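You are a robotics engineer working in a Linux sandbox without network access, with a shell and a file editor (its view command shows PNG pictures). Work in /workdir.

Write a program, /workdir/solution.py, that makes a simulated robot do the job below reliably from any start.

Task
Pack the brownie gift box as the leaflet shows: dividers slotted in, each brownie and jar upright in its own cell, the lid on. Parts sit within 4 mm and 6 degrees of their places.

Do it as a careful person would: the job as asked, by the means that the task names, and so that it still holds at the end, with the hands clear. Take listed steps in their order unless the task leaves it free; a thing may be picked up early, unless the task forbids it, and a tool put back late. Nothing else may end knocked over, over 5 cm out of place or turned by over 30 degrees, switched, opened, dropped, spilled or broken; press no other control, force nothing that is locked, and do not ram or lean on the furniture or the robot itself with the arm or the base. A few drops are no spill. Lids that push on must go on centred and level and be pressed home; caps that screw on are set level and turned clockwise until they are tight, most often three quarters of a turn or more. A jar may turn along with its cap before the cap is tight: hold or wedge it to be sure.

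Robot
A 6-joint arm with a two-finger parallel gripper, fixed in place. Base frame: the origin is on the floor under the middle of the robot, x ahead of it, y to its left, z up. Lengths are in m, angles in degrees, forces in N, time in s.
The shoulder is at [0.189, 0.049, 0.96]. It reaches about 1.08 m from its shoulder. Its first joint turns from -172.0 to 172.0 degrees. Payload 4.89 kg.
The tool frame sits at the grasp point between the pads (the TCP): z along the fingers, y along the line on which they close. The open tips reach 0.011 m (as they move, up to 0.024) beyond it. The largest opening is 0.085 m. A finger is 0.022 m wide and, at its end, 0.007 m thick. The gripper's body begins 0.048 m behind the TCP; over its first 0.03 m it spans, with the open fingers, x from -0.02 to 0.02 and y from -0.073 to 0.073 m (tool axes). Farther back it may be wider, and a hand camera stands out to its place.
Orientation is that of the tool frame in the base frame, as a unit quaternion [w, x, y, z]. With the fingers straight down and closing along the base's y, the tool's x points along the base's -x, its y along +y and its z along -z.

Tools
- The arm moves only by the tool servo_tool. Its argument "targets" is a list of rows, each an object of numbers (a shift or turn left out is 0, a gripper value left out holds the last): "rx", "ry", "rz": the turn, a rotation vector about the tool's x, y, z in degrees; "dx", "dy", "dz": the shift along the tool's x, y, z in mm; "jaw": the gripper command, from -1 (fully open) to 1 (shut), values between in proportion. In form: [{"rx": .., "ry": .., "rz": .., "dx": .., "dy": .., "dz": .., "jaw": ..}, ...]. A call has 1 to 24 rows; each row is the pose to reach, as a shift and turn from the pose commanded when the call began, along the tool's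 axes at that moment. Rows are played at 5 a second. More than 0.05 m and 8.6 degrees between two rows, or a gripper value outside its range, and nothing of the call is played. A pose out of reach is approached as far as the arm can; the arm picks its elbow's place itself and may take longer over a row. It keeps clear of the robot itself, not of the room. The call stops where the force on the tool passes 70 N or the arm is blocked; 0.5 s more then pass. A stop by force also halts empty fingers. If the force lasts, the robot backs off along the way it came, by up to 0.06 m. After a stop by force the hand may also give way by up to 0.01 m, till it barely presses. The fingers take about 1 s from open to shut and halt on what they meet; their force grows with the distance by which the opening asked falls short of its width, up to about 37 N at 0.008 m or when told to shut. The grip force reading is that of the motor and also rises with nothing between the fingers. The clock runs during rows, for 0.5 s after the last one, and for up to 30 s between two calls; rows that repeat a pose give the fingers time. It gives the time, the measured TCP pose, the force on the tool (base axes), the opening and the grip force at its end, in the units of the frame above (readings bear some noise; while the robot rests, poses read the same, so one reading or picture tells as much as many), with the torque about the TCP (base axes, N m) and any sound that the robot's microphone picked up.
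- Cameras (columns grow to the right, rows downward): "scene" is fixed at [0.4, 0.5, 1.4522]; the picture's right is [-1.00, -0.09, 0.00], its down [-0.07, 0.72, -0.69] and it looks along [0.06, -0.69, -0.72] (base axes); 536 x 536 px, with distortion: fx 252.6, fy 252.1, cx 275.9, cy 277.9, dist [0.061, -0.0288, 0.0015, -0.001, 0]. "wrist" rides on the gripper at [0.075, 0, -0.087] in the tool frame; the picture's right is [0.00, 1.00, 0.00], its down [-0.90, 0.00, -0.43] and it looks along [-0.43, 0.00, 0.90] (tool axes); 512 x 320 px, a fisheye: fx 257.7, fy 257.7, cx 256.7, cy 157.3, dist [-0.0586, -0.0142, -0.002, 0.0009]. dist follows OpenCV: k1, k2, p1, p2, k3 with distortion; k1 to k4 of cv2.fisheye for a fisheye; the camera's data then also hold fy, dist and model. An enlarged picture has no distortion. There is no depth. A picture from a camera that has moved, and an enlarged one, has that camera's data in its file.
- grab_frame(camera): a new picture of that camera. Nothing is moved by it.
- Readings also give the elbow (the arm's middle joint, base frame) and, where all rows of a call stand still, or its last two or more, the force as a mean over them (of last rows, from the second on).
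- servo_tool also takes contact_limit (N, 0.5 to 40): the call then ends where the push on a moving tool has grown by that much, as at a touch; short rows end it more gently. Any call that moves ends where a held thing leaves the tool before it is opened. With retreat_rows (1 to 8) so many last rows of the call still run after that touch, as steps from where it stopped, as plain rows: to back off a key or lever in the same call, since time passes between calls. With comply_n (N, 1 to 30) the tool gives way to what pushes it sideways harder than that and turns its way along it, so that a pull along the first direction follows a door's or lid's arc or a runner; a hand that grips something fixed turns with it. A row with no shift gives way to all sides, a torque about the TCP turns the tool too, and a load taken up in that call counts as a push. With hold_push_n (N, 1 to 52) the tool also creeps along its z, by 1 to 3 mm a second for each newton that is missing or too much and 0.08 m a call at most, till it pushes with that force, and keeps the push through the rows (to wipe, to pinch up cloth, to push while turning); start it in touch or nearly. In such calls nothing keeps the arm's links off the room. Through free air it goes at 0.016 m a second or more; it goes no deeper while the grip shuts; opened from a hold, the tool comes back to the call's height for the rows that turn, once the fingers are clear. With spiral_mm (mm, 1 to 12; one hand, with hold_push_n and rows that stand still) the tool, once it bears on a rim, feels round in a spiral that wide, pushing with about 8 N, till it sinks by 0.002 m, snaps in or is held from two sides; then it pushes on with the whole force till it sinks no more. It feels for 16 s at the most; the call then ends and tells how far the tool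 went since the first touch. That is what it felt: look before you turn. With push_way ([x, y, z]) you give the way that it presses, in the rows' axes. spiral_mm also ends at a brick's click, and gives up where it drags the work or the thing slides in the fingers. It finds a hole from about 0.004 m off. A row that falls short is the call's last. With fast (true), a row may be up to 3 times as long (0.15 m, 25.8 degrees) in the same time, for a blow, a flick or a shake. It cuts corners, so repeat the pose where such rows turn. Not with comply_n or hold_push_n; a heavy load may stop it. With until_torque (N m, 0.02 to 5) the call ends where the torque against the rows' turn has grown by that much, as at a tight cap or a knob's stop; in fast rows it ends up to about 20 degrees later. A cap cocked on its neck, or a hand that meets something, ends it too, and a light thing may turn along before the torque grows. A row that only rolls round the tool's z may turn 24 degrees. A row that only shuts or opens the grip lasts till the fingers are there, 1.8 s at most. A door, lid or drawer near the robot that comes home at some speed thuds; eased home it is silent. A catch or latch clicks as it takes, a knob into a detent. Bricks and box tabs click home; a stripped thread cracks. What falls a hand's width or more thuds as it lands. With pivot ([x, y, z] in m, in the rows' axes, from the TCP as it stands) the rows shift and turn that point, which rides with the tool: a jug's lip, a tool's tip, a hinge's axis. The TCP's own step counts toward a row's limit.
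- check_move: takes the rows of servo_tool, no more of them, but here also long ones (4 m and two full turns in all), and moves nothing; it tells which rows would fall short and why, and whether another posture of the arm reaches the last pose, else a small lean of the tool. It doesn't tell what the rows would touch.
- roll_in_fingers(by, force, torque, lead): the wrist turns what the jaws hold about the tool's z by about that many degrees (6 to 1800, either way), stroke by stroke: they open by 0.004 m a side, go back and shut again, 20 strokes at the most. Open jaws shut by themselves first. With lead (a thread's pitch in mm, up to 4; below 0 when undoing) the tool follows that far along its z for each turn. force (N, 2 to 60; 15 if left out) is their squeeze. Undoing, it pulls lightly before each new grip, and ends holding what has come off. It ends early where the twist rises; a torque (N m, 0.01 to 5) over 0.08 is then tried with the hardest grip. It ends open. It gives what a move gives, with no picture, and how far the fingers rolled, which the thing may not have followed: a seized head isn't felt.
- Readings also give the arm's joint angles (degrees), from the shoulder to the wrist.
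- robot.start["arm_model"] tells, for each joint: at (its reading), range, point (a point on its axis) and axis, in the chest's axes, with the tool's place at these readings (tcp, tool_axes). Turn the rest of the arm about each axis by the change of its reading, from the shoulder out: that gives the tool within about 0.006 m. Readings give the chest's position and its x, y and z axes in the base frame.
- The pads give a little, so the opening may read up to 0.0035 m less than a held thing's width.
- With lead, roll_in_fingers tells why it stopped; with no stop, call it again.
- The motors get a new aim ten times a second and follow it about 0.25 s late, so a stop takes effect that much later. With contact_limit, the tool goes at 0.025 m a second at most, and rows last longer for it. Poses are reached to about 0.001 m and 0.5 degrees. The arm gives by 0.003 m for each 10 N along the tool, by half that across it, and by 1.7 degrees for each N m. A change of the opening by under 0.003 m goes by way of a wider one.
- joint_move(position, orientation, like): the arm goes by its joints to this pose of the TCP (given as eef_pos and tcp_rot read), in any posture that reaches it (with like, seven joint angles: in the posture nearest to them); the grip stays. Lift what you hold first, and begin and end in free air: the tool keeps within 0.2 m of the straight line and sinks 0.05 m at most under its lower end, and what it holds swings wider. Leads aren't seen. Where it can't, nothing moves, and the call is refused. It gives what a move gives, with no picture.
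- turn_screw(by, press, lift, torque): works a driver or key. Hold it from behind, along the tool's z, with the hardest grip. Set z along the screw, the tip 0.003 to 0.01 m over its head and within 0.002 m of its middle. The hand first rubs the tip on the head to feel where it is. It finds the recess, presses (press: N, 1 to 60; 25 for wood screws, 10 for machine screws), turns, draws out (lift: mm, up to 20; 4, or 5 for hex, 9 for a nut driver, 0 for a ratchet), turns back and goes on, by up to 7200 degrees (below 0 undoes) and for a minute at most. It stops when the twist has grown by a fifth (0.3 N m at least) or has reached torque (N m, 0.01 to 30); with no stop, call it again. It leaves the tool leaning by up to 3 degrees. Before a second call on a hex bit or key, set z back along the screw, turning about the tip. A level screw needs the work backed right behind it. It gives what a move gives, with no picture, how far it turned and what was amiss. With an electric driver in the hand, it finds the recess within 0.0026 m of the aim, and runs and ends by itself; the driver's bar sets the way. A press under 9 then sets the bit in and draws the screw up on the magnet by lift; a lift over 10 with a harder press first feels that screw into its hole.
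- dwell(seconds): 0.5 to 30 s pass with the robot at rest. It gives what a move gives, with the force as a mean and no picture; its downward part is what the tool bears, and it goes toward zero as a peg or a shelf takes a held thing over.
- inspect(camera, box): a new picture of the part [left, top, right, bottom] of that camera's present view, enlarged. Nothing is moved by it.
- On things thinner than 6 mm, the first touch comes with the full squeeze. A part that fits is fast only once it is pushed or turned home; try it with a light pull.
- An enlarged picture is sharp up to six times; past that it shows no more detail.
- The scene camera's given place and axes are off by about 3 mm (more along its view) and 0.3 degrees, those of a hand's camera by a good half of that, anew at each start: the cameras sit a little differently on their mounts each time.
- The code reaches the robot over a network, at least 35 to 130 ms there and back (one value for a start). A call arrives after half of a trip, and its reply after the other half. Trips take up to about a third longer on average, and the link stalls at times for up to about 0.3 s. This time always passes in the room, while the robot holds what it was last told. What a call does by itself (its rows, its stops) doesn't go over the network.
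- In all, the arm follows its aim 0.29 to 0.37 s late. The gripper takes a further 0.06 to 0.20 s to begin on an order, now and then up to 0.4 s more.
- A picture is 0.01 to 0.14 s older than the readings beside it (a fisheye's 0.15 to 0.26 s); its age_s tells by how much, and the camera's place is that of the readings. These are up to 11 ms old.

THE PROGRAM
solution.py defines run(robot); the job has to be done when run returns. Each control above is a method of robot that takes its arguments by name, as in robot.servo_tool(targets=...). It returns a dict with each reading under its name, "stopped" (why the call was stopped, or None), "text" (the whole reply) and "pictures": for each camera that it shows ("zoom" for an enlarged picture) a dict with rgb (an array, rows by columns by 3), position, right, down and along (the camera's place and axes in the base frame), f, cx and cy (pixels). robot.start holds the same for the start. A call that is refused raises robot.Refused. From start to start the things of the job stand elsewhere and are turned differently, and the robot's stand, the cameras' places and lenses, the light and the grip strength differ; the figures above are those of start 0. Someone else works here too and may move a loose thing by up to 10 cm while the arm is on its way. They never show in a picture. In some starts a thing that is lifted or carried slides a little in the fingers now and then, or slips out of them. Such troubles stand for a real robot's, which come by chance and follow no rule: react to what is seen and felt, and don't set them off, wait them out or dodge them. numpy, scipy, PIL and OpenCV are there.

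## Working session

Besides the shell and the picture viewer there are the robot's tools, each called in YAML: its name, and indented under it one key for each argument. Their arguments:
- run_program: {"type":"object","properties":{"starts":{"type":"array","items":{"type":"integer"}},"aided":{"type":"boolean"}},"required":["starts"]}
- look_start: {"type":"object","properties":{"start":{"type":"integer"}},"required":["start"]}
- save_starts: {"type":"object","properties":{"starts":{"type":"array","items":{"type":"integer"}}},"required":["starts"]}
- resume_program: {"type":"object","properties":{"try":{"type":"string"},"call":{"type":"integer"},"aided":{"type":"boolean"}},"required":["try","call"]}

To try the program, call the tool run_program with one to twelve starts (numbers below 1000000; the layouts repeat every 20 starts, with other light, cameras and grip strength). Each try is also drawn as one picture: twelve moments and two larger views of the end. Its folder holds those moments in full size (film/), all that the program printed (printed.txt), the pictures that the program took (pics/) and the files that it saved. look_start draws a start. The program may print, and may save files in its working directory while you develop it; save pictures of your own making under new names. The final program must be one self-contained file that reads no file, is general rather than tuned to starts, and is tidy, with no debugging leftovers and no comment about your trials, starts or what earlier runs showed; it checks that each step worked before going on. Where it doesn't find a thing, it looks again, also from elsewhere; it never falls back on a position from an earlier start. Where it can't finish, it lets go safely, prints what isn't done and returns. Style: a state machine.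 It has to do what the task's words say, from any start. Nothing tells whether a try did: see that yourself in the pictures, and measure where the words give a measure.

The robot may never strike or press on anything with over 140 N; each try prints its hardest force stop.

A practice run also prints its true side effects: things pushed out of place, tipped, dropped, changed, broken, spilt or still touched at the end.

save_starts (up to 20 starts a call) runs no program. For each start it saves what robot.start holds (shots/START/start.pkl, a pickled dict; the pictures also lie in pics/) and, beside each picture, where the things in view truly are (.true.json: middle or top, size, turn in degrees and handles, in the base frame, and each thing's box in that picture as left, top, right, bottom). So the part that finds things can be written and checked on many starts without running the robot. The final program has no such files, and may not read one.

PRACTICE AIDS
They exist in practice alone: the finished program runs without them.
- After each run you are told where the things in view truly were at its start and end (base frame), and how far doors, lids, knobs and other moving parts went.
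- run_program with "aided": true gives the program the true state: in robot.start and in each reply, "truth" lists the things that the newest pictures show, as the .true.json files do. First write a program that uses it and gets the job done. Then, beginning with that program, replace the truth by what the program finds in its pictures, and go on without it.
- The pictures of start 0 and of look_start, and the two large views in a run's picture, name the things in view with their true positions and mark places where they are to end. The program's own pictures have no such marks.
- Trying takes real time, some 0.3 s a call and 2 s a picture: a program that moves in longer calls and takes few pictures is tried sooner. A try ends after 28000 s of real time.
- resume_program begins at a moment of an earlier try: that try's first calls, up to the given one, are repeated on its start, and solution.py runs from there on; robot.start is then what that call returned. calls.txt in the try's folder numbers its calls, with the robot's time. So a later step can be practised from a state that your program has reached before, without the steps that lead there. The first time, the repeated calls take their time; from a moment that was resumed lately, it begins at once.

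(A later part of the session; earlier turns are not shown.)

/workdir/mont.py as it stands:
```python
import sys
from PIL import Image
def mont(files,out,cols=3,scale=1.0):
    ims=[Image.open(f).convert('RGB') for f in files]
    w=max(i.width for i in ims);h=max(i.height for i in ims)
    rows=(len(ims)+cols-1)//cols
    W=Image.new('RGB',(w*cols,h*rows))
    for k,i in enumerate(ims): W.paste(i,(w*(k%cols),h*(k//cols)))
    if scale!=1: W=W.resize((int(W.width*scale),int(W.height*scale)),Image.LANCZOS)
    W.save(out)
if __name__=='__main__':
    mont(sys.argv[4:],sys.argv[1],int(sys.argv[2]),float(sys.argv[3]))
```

View /workdir/v/a.png

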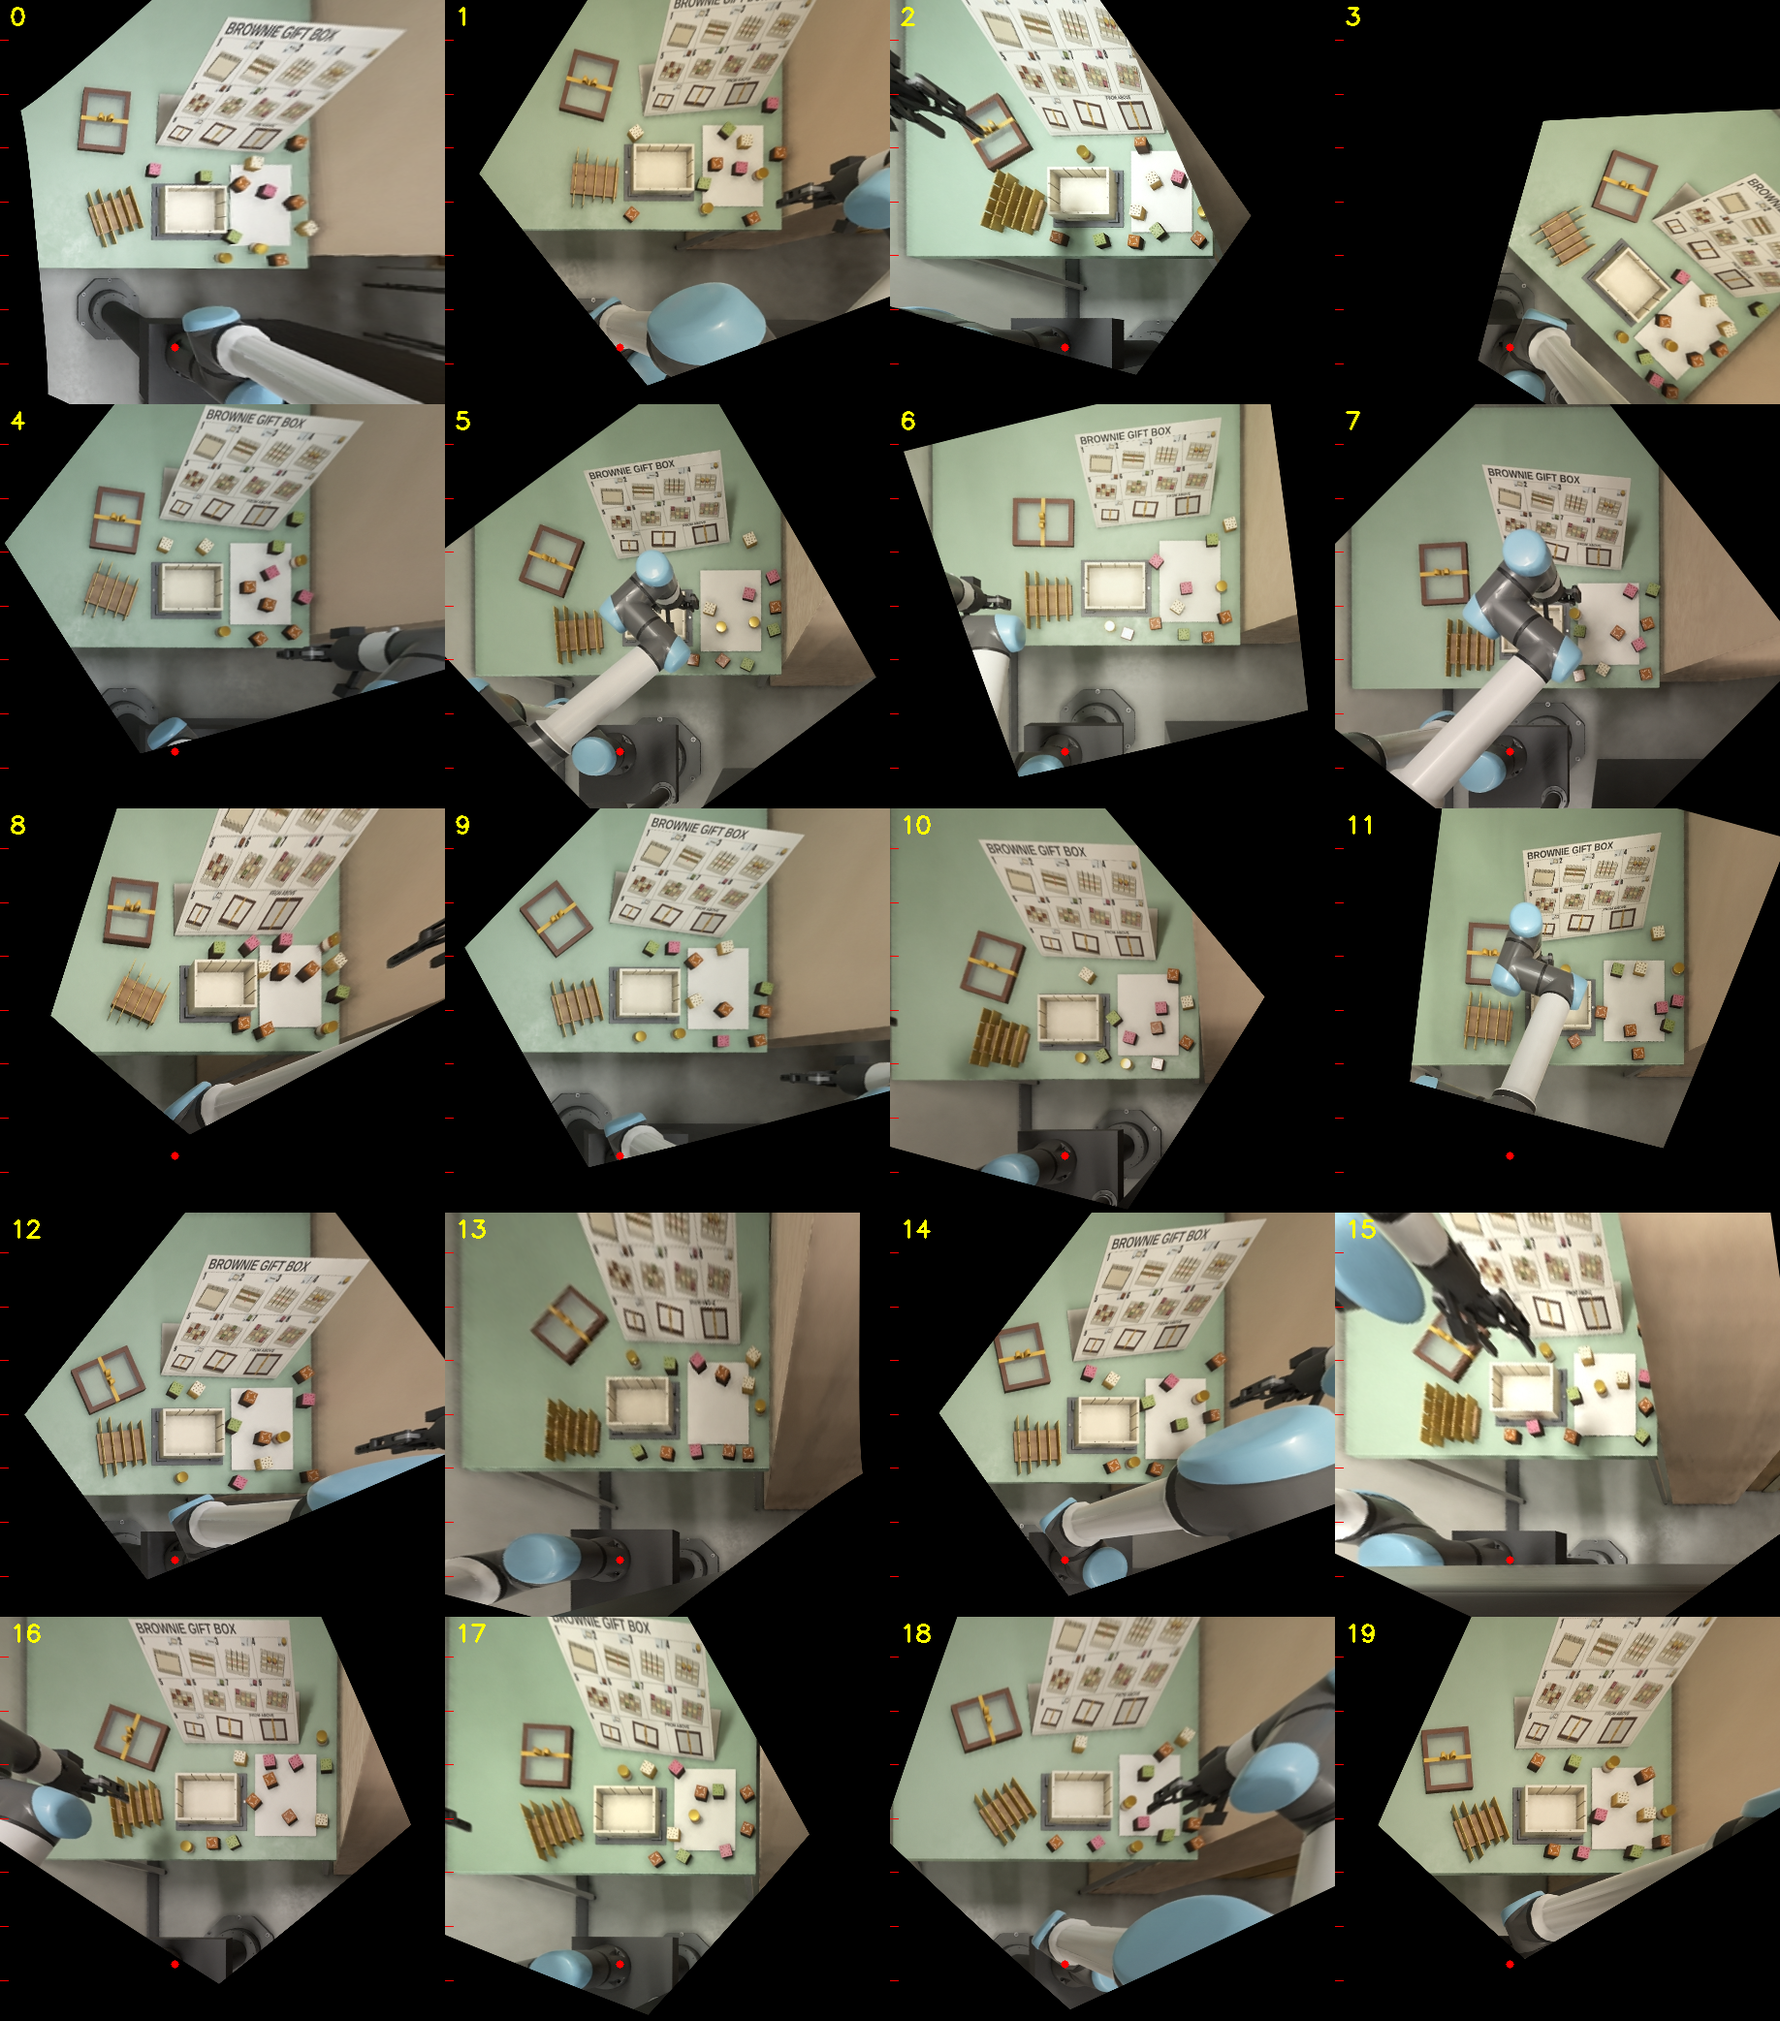

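```bash
cd /workdir; cat > lib0.py <<'EOF'
import numpy as np
from scipy.spatial.transform import Rotation as Rot
def down(yaw):
    return Rot.from_euler('z',yaw,degrees=True).as_matrix()@np.diag([-1.,1,-1])
def quat(q): return Rot.from_quat([q[1],q[2],q[3],q[0]]).as_matrix()
class Arm:
    def __init__(s,robot):
        s.r=robot; s.last=robot.start
        s.p=np.array(robot.start['eef_pos']); s.R=quat(robot.start['tcp_rot'])
    def go(s,p,R=None,jaw=None,hold=2,step=0.04,**kw):
        p=np.array(p,float); R=s.R if R is None else R
        p0,R0=s.p,s.R
        rv=Rot.from_matrix(R0.T@R).as_rotvec()
        n=max(1,int(np.ceil(max(np.linalg.norm(p-p0)/step,np.degrees(np.linalg.norm(rv))/8))))
        poses=[(p0+(p-p0)*k/n,R0@Rot.from_rotvec(rv*k/n).as_matrix()) for k in range(1,n+1)]+[(p,R)]*hold
        while poses:
            rows=[]
            for q,Q in poses[:24]:
                d=s.R.T@(q-s.p)*1000; r=Rot.from_matrix(s.R.T@Q).as_rotvec(degrees=True)
                row=dict(zip(('dx','dy','dz','rx','ry','rz'),map(float,[*d,*r])))
                if jaw is not None: row['jaw']=jaw
                rows.append(row)
            s.last=r=s.r.servo_tool(targets=rows,**kw)
            s.p,s.R=q,Q; poses=poses[24:]
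            print('t',r['time'],'cmd',np.round(s.p,4),'err mm',np.round((np.array(r['eef_pos'])-s.p)*1000,1),'rot err',np.round(Rot.from_matrix(quat(r['tcp_rot'])@s.R.T).as_rotvec(degrees=True),2),'F',r['contact_force'],'T',r['ft_torque'],'w',r['grip_width'],r['finger_force'],r['stopped'])
            if r['stopped']:
                print(r['text'])
                s.p=np.array(r['eef_pos']); s.R=quat(r['tcp_rot']); break
        return r
    def zoom(s,box):
        r=s.r.inspect(camera='wrist',box=[float(b) for b in box]); p=r['pictures']['zoom']
        Rc=np.array([p['right'],p['down'],p['along']]).T
        print('  cam in cmd',np.round(s.R.T@(p['position']-s.p)*1000,2),np.round(Rot.from_matrix(s.R.T@Rc).as_euler('ZXZ',degrees=True),3),[k for k in r if k not in ('pictures','text','truth')],set(t['name'] for t in r.get('truth',[]) if 'brownie' not in t['name']))
        for t in r.get('truth',[]):
            if not any(k in t['name'] for k in('brownie','jar','blondie','divider')) or 'box' in t['name']: print(t)
        return p
EOF
cat lib0.py > solution.py; cat >> solution.py <<'EOF'
def run(robot):
    a=Arm(robot)
    B=np.array([0.51,-0.07,0])
    def cam(c,yaw,tilt=25.5):
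        R=down(yaw)@Rot.from_euler('y',tilt,degrees=True).as_matrix()
        a.go(np.array(c)-R@[0.075,0,-0.087],R,hold=3)
    for yaw in (0,90,-90):
        cam(B+[0,0,1.05],yaw)
        a.zoom([126,30,386,290])
    cam(B+[0,0,0.98],0)
    for b in ([106,20,256,170],[256,20,406,170],[106,140,256,290],[256,140,406,290],[226,40,286,100],[90,95,150,155]): a.zoom(b)
    cam([0.47,0.2,1.02],7)
    a.zoom([126,30,386,290])
    a.zoom([240,100,340,200])
    a.zoom([300,20,400,120])
    cam([0.47,0.40,0.92],-83,-20)
    a.zoom([126,30,386,290])
    a.zoom([206,100,306,200])
    cam([0.71,0.25,1.02],22)
    a.zoom([126,30,386,290])
    a.zoom([216,120,296,200])
    cam([0.58,0.20,0.92],22,-20)
    a.zoom([126,30,386,290])
    a.zoom([216,120,296,200])
    cam([0.66,0.38,0.92],-68,-20)
    a.zoom([126,30,386,290])
    a.zoom([216,120,296,200])
    for j in (-0.5,0,0.5,0.6,0.7,0.8,0.9,1):
        a.go(a.p,jaw=j,hold=4)
        if j in (0,0.7,1): a.zoom([176,150,336,310])
    robot.grab_frame(camera='wrist')
EOF
```

```text
(no output)
```

run_program:
  starts: [12]
  aided: true

```text
start 12: the program ran to its end; ended at 54 s after 42 calls; force stops 0; side effects: none; picture: runs/004_start12/film.png
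truly, at the start (base frame, m): long gold divider middle [0.464, 0.275, 0.762], turned 7.0 degrees; long gold divider middle [0.468, 0.24, 0.762], turned 7.0 degrees; short gold divider middle [0.473, 0.204, 0.762], turned 7.0 degrees; short gold divider middle [0.477, 0.168, 0.762], turned 7.0 degrees; short gold divider middle [0.481, 0.132, 0.762], turned 7.0 degrees; toffee sauce jar middle [0.494, -0.363, 0.763], turned 1.0 degrees; toffee sauce jar middle [0.356, -0.007, 0.757], turned -62.0 degrees; toffee brownie middle [0.358, -0.473, 0.755], turned 100.0 degrees; toffee brownie middle [0.637, -0.248, 0.761], turned 65.0 degrees; toffee brownie middle [0.724, -0.453, 0.755], turned -54.0 degrees; toffee brownie middle [0.493, -0.299, 0.761], turned 77.0 degrees; pistachio brownie middle [0.673, 0.011, 0.755], turned -119.0 degrees; pistachio brownie middle [0.539, -0.192, 0.761], turned -24.0 degrees; raspberry brownie middle [0.336, -0.214, 0.755], turned -120.0 degrees; raspberry brownie middle [0.63, -0.46, 0.755], turned 85.0 degrees; blondie middle [0.673, -0.066, 0.755], turned -126.0 degrees
truly, at the end (base frame, m): long gold divider middle [0.464, 0.275, 0.762], turned 7.0 degrees; long gold divider middle [0.468, 0.24, 0.762], turned 7.0 degrees; short gold divider middle [0.473, 0.204, 0.762], turned 7.0 degrees; short gold divider middle [0.477, 0.168, 0.762], turned 7.0 degrees; short gold divider middle [0.481, 0.132, 0.762], turned 7.0 degrees; toffee sauce jar middle [0.494, -0.363, 0.763], turned 1.0 degrees; toffee sauce jar middle [0.356, -0.007, 0.757], turned -62.0 degrees; toffee brownie middle [0.358, -0.473, 0.755], turned 100.0 degrees; toffee brownie middle [0.724, -0.453, 0.755], turned -54.0 degrees; toffee brownie middle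 [0.493, -0.299, 0.761], turned 77.0 degrees; pistachio brownie middle [0.673, 0.011, 0.755], turned -119.0 degrees; pistachio brownie middle [0.539, -0.192, 0.761], turned -24.0 degrees; raspberry brownie middle [0.336, -0.214, 0.755], turned -120.0 degrees; blondie middle [0.673, -0.066, 0.755], turned -126.0 degrees; blondie middle [0.404, -0.303, 0.761], turned 103.0 degrees; brown box lid middle [0.714, 0.251, 0.759], turned -67.0 degrees
in cmd [ 75.07  -0.63 -86.92] [-90.     25.155 179.872] ['stopped', '6.26 times; it has an f, cx and cy of its own'] {'toffee sauce jar', 'short gold divider', 'blondie', 'long gold divider'}
t 36.7 cmd [0.6975 0.2871 0.8639] err mm [-0.9  0.   0.4] rot err [ 0.01 -0.02 -0.05] F [-0.6, 0.1, 0.0] T [0.02, -0.01, -0.02] w 0.0852 0.0 None
  cam in cmd [ 76.03  -0.33 -88.02] [ -89.999   25.488 -179.97 ] ['stopped', '1.53 times; it has an f, cx and cy of its own'] {'toffee sauce jar', 'short gold divider', 'blondie', 'long gold divider'}
  cam in cmd [ 76.03  -0.33 -88.02] [ -90.01    25.488 -179.958] ['stopped', '6.26 times; it has an f, cx and cy of its own'] {'toffee sauce jar', 'short gold divider', 'blondie', 'long gold divider'}
t 39.1 cmd [0.6975 0.2871 0.8639] err mm [-0.9  0.1  0.5] rot err [ 0.01 -0.02 -0.05] F [0.5, -0.8, -0.1] T [-0.03, 0.01, 0.02] w 0.0643 0.0 None
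t 41.3 cmd [0.6975 0.2871 0.8639] err mm [-0.9  0.1  0.4] rot err [ 0.01 -0.02 -0.05] F [0.3, -0.3, 0.0] T [-0.01, 0.0, -0.01] w 0.0427 0.0 None
  cam in cmd [ 76.03  -0.33 -88.02] [ -90.016   25.488 -179.955] ['stopped', '2.59 times; it has an f, cx and cy of its own'] {'toffee sauce jar', 'short gold divider', 'blondie', 'long gold divider'}
t 43.6 cmd [0.6975 0.2871 0.8639] err mm [-0.9  0.1  0.4] rot err [ 0.01 -0.02 -0.05] F [-0.5, -0.7, 0.0] T [0.02, -0.01, -0.01] w 0.0211 0.0 None
t 45.5 cmd [0.6975 0.2871 0.8639] err mm [-0.9  0.1  0.4] rot err [ 0.01 -0.02 -0.05] F [0.3, 0.7, 0.6] T [0.0, -0.02, -0.02] w 0.0171 0.0 None
t 47.5 cmd [0.6975 0.2871 0.8639] err mm [-0.9  0.   0.4] rot err [ 0.01 -0.02 -0.05] F [0.5, 0.4, 1.6] T [-0.02, 0.02, 0.01] w 0.0132 0.0 None
  cam in cmd [ 76.03  -0.33 -88.02] [ -90.016   25.488 -179.958] ['stopped', '2.59 times; it has an f, cx and cy of its own'] {'toffee sauce jar', 'short gold divider', 'blondie', 'long gold divider'}
t 49.6 cmd [0.6975 0.2871 0.8639] err mm [-0.9  0.1  0.4] rot err [ 0.01 -0.02 -0.05] F [0.2, -0.3, -0.2] T [0.02, 0.02, 0.0] w 0.0088 0.2 None
t 52.0 cmd [0.6975 0.2871 0.8639] err mm [-0.9  0.1  0.4] rot err [ 0.01 -0.02 -0.05] F [-0.3, 0.5, -0.5] T [0.01, -0.03, 0.0] w 0.0036 0.0 None
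t 53.7 cmd [0.6975 0.2871 0.8639] err mm [-0.9  0.1  0.4] rot err [ 0.01 -0.02 -0.05] F [0.3, -0.2, 0.1] T [0.0, -0.01, 0.01] w 0.0 27.3 None
  cam in cmd [ 76.03  -0.33 -88.02] [ -90.016   25.488 -179.955] ['stopped', '2.59 times; it has an f, cx and cy of its own'] {'toffee sauce jar', 'short gold divider', 'blondie', 'long gold divider'}
```

```bash
cd /workdir; cut -c1-260 runs/004_start12/printed.txt | sed 's/it has an f.*//' | head -60; ls runs/004_start12/pics/*.png | xargs -n1 basename | tr '\n' ' '; F=($(ls runs/004_start12/pics/*zoom.png)); python3 mont.py v/a.png 3 1.2 ${F[@]:0:9};  python3 mont.py v/b.png 4 1 ${F[@]:9:14}
```

```text
t 3.1 cmd [ 0.5402 -0.07    0.9392] err mm [-1.1  0.1  0.6] rot err [-0.11  0.04  0.03] F [-0.3, 0.9, -0.3] T [0.0, 0.0, -0.02] w 0.0852 0.1 None
  cam in cmd [ 76.11   1.   -87.24] [-89.787  25.466 179.722] ['stopped', '1.53 times; 
t 7.0 cmd [ 0.51   -0.0398  0.9392] err mm [ 0.2 -0.2  0.1] rot err [-0.31  0.02  0.08] F [0.1, -0.6, -0.2] T [0.01, 0.02, 0.0] w 0.0852 0.2 None
  cam in cmd [ 74.09  -0.7  -87.88] [ -90.121   25.11  -179.959] ['stopped', '1.53 times; 
t 12.7 cmd [ 0.51   -0.1002  0.9392] err mm [-0.8  0.   0.1] rot err [-0.    0.14  0.11] F [0.8, 0.6, 0.3] T [0.02, 0.01, 0.02] w 0.0852 0.0 None
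t 13.9 cmd [ 0.51   -0.1002  0.9392] err mm [-0.7  0.   0.2] rot err [-0.08  0.06  0.1 ] F [0.4, 1.1, -0.1] T [0.02, -0.04, 0.02] w 0.0852 0.1 None
  cam in cmd [ 76.03  -0.4  -87.06] [-89.695  25.575 179.53 ] ['stopped', '1.53 times; 
t 17.8 cmd [ 0.5402 -0.07    0.8692] err mm [-0.2  0.9  0.8] rot err [ 0.14 -0.09  0.09] F [-0.1, 0.6, 0.3] T [-0.03, 0.02, -0.02] w 0.0852 0.1 None
  cam in cmd [ 75.39   1.4  -87.81] [-90.067  25.546 179.951] ['stopped', '2.46 times; 
  cam in cmd [ 75.39   1.4  -87.81] [-90.067  25.552 179.957] ['stopped', '2.48 times; 
  cam in cmd [ 75.39   1.3  -87.81] [-90.067  25.552 179.963] ['stopped', '2.50 times; 
  cam in cmd [ 75.39   1.3  -87.81] [-90.067  25.552 179.963] ['stopped', '2.51 times; 
  cam in cmd [ 75.39   1.3  -87.81] [-90.067  25.552 179.963] ['stopped', '7.26 times; 
  cam in cmd [ 75.39   1.3  -87.81] [-90.067  25.552 179.968] ['stopped', '5.40 times; 
t 21.2 cmd [0.5    0.2037 0.9092] err mm [-1.2  0.8  0.4] rot err [-0.05  0.09  0.07] F [-0.9, -1.4, 0.2] T [-0.02, -0.01, -0.02] w 0.0852 0.1 None
  cam in cmd [ 75.94   1.6  -87.33] [-89.683  25.42  179.608] ['stopped', '1.53 times; 
  cam in cmd [ 75.94   1.6  -87.33] [-89.683  25.42  179.614] ['stopped', '4.82 times; 
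  cam in cmd [ 75.94   1.6  -87.33] [-89.676  25.42  179.608] ['stopped', '3.42 times; 
t 25.5 cmd [0.4822 0.3005 0.8639] err mm [-0.5  0.2  1. ] rot err [-0.08  0.09  0.06] F [0.4, 0.4, -0.5] T [0.01, 0.03, 0.02] w 0.0852 0.0 None
  cam in cmd [ 75.64  -0.36 -88.62] [-89.881  25.631 179.723] ['stopped', '1.53 times; 
  cam in cmd [ 75.64  -0.36 -88.62] [-89.887  25.627 179.726] ['stopped', '4.94 times; 
t 29.9 cmd [0.738  0.2613 0.9092] err mm [ 0.3  0.3 -0.6] rot err [ 0.16 -0.03  0.08] F [-0.6, -0.6, -0.4] T [0.02, 0.02, 0.0] w 0.0852 0.0 None
  cam in cmd [ 74.42   0.57 -86.83] [-90.     25.53  179.883] ['stopped', '1.53 times; 
  cam in cmd [ 74.42   0.57 -86.83] [-90.     25.53  179.885] ['stopped', '6.26 times; 
t 32.7 cmd [0.6729 0.2375 0.8639] err mm [-0.  -1.3 -0.6] rot err [-0.2   0.25  0.1 ] F [0.6, -0.1, 0.2] T [0.04, 0.0, -0.02] w 0.0852 0.0 None
  cam in cmd [ 75.07  -0.63 -86.92] [-90.     25.161 179.871] ['stopped', '1.53 times; 
  cam in cmd [ 75.07  -0.63 -86.92] [-90.     25.155 179.872] ['stopped', '6.26 times; 
t 36.7 cmd [0.6975 0.2871 0.8639] err mm [-0.9  0.   0.4] rot err [ 0.01 -0.02 -0.05] F [-0.6, 0.1, 0.0] T [0.02, -0.01, -0.02] w 0.0852 0.0 None
  cam in cmd [ 76.03  -0.33 -88.02] [ -89.999   25.488 -179.97 ] ['stopped', '1.53 times; 
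  cam in cmd [ 76.03  -0.33 -88.02] [ -90.01    25.488 -179.958] ['stopped', '6.26 times; 
t 39.1 cmd [0.6975 0.2871 0.8639] err mm [-0.9  0.1  0.5] rot err [ 0.01 -0.02 -0.05] F [0.5, -0.8, -0.1] T [-0.03, 0.01, 0.02] w 0.0643 0.0 None
t 41.3 cmd [0.6975 0.2871 0.8639] err mm [-0.9  0.1  0.4] rot err [ 0.01 -0.02 -0.05] F [0.3, -0.3, 0.0] T [-0.01, 0.0, -0.01] w 0.0427 0.0 None
  cam in cmd [ 76.03  -0.33 -88.02] [ -90.016   25.488 -179.955] ['stopped', '2.59 times; 
t 43.6 cmd [0.6975 0.2871 0.8639] err mm [-0.9  0.1  0.4] rot err [ 0.01 -0.02 -0.05] F [-0.5, -0.7, 0.0] T [0.02, -0.01, -0.01] w 0.0211 0.0 None
t 45.5 cmd [0.6975 0.2871 0.8639] err mm [-0.9  0.1  0.4] rot err [ 0.01 -0.02 -0.05] F [0.3, 0.7, 0.6] T [0.0, -0.02, -0.02] w 0.0171 0.0 None
t 47.5 cmd [0.6975 0.2871 0.8639] err mm [-0.9  0.   0.4] rot err [ 0.01 -0.02 -0.05] F [0.5, 0.4, 1.6] T [-0.02, 0.02, 0.01] w 0.0132 0.0 None
  cam in cmd [ 76.03  -0.33 -88.02] [ -90.016   25.488 -179.958] ['stopped', '2.59 times; 
t 49.6 cmd [0.6975 0.2871 0.8639] err mm [-0.9  0.1  0.4] rot err [ 0.01 -0.02 -0.05] F [0.2, -0.3, -0.2] T [0.02, 0.02, 0.0] w 0.0088 0.2 None
t 52.0 cmd [0.6975 0.2871 0.8639] err mm [-0.9  0.1  0.4] rot err [ 0.01 -0.02 -0.05] F [-0.3, 0.5, -0.5] T [0.01, -0.03, 0.0] w 0.0036 0.0 None
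t 53.7 cmd [0.6975 0.2871 0.8639] err mm [-0.9  0.1  0.4] rot err [ 0.01 -0.02 -0.05] F [0.3, -0.2, 0.1] T [0.0, -0.01, 0.01] w 0.0 27.3 None
  cam in cmd [ 76.03  -0.33 -88.02] [ -90.016   25.488 -179.955] ['stopped', '2.59 times; 
000_scene.png 000_wrist.png 002_zoom.png 005_zoom.png 009_zoom.png 012_zoom.png 013_zoom.png 014_zoom.png 015_zoom.png 016_zoom.png 017_zoom.png 019_zoom.png 020_zoom.png 021_zoom.png 024_zoom.png 025_zoom.png 027_zoom.png 028_zoom.png 031_zoom.png 032_zoom.png 034_zoom.png 035_zoom.png 039_zoom.png 044_zoom.png 049_zoom.png 050_wrist.png 
```

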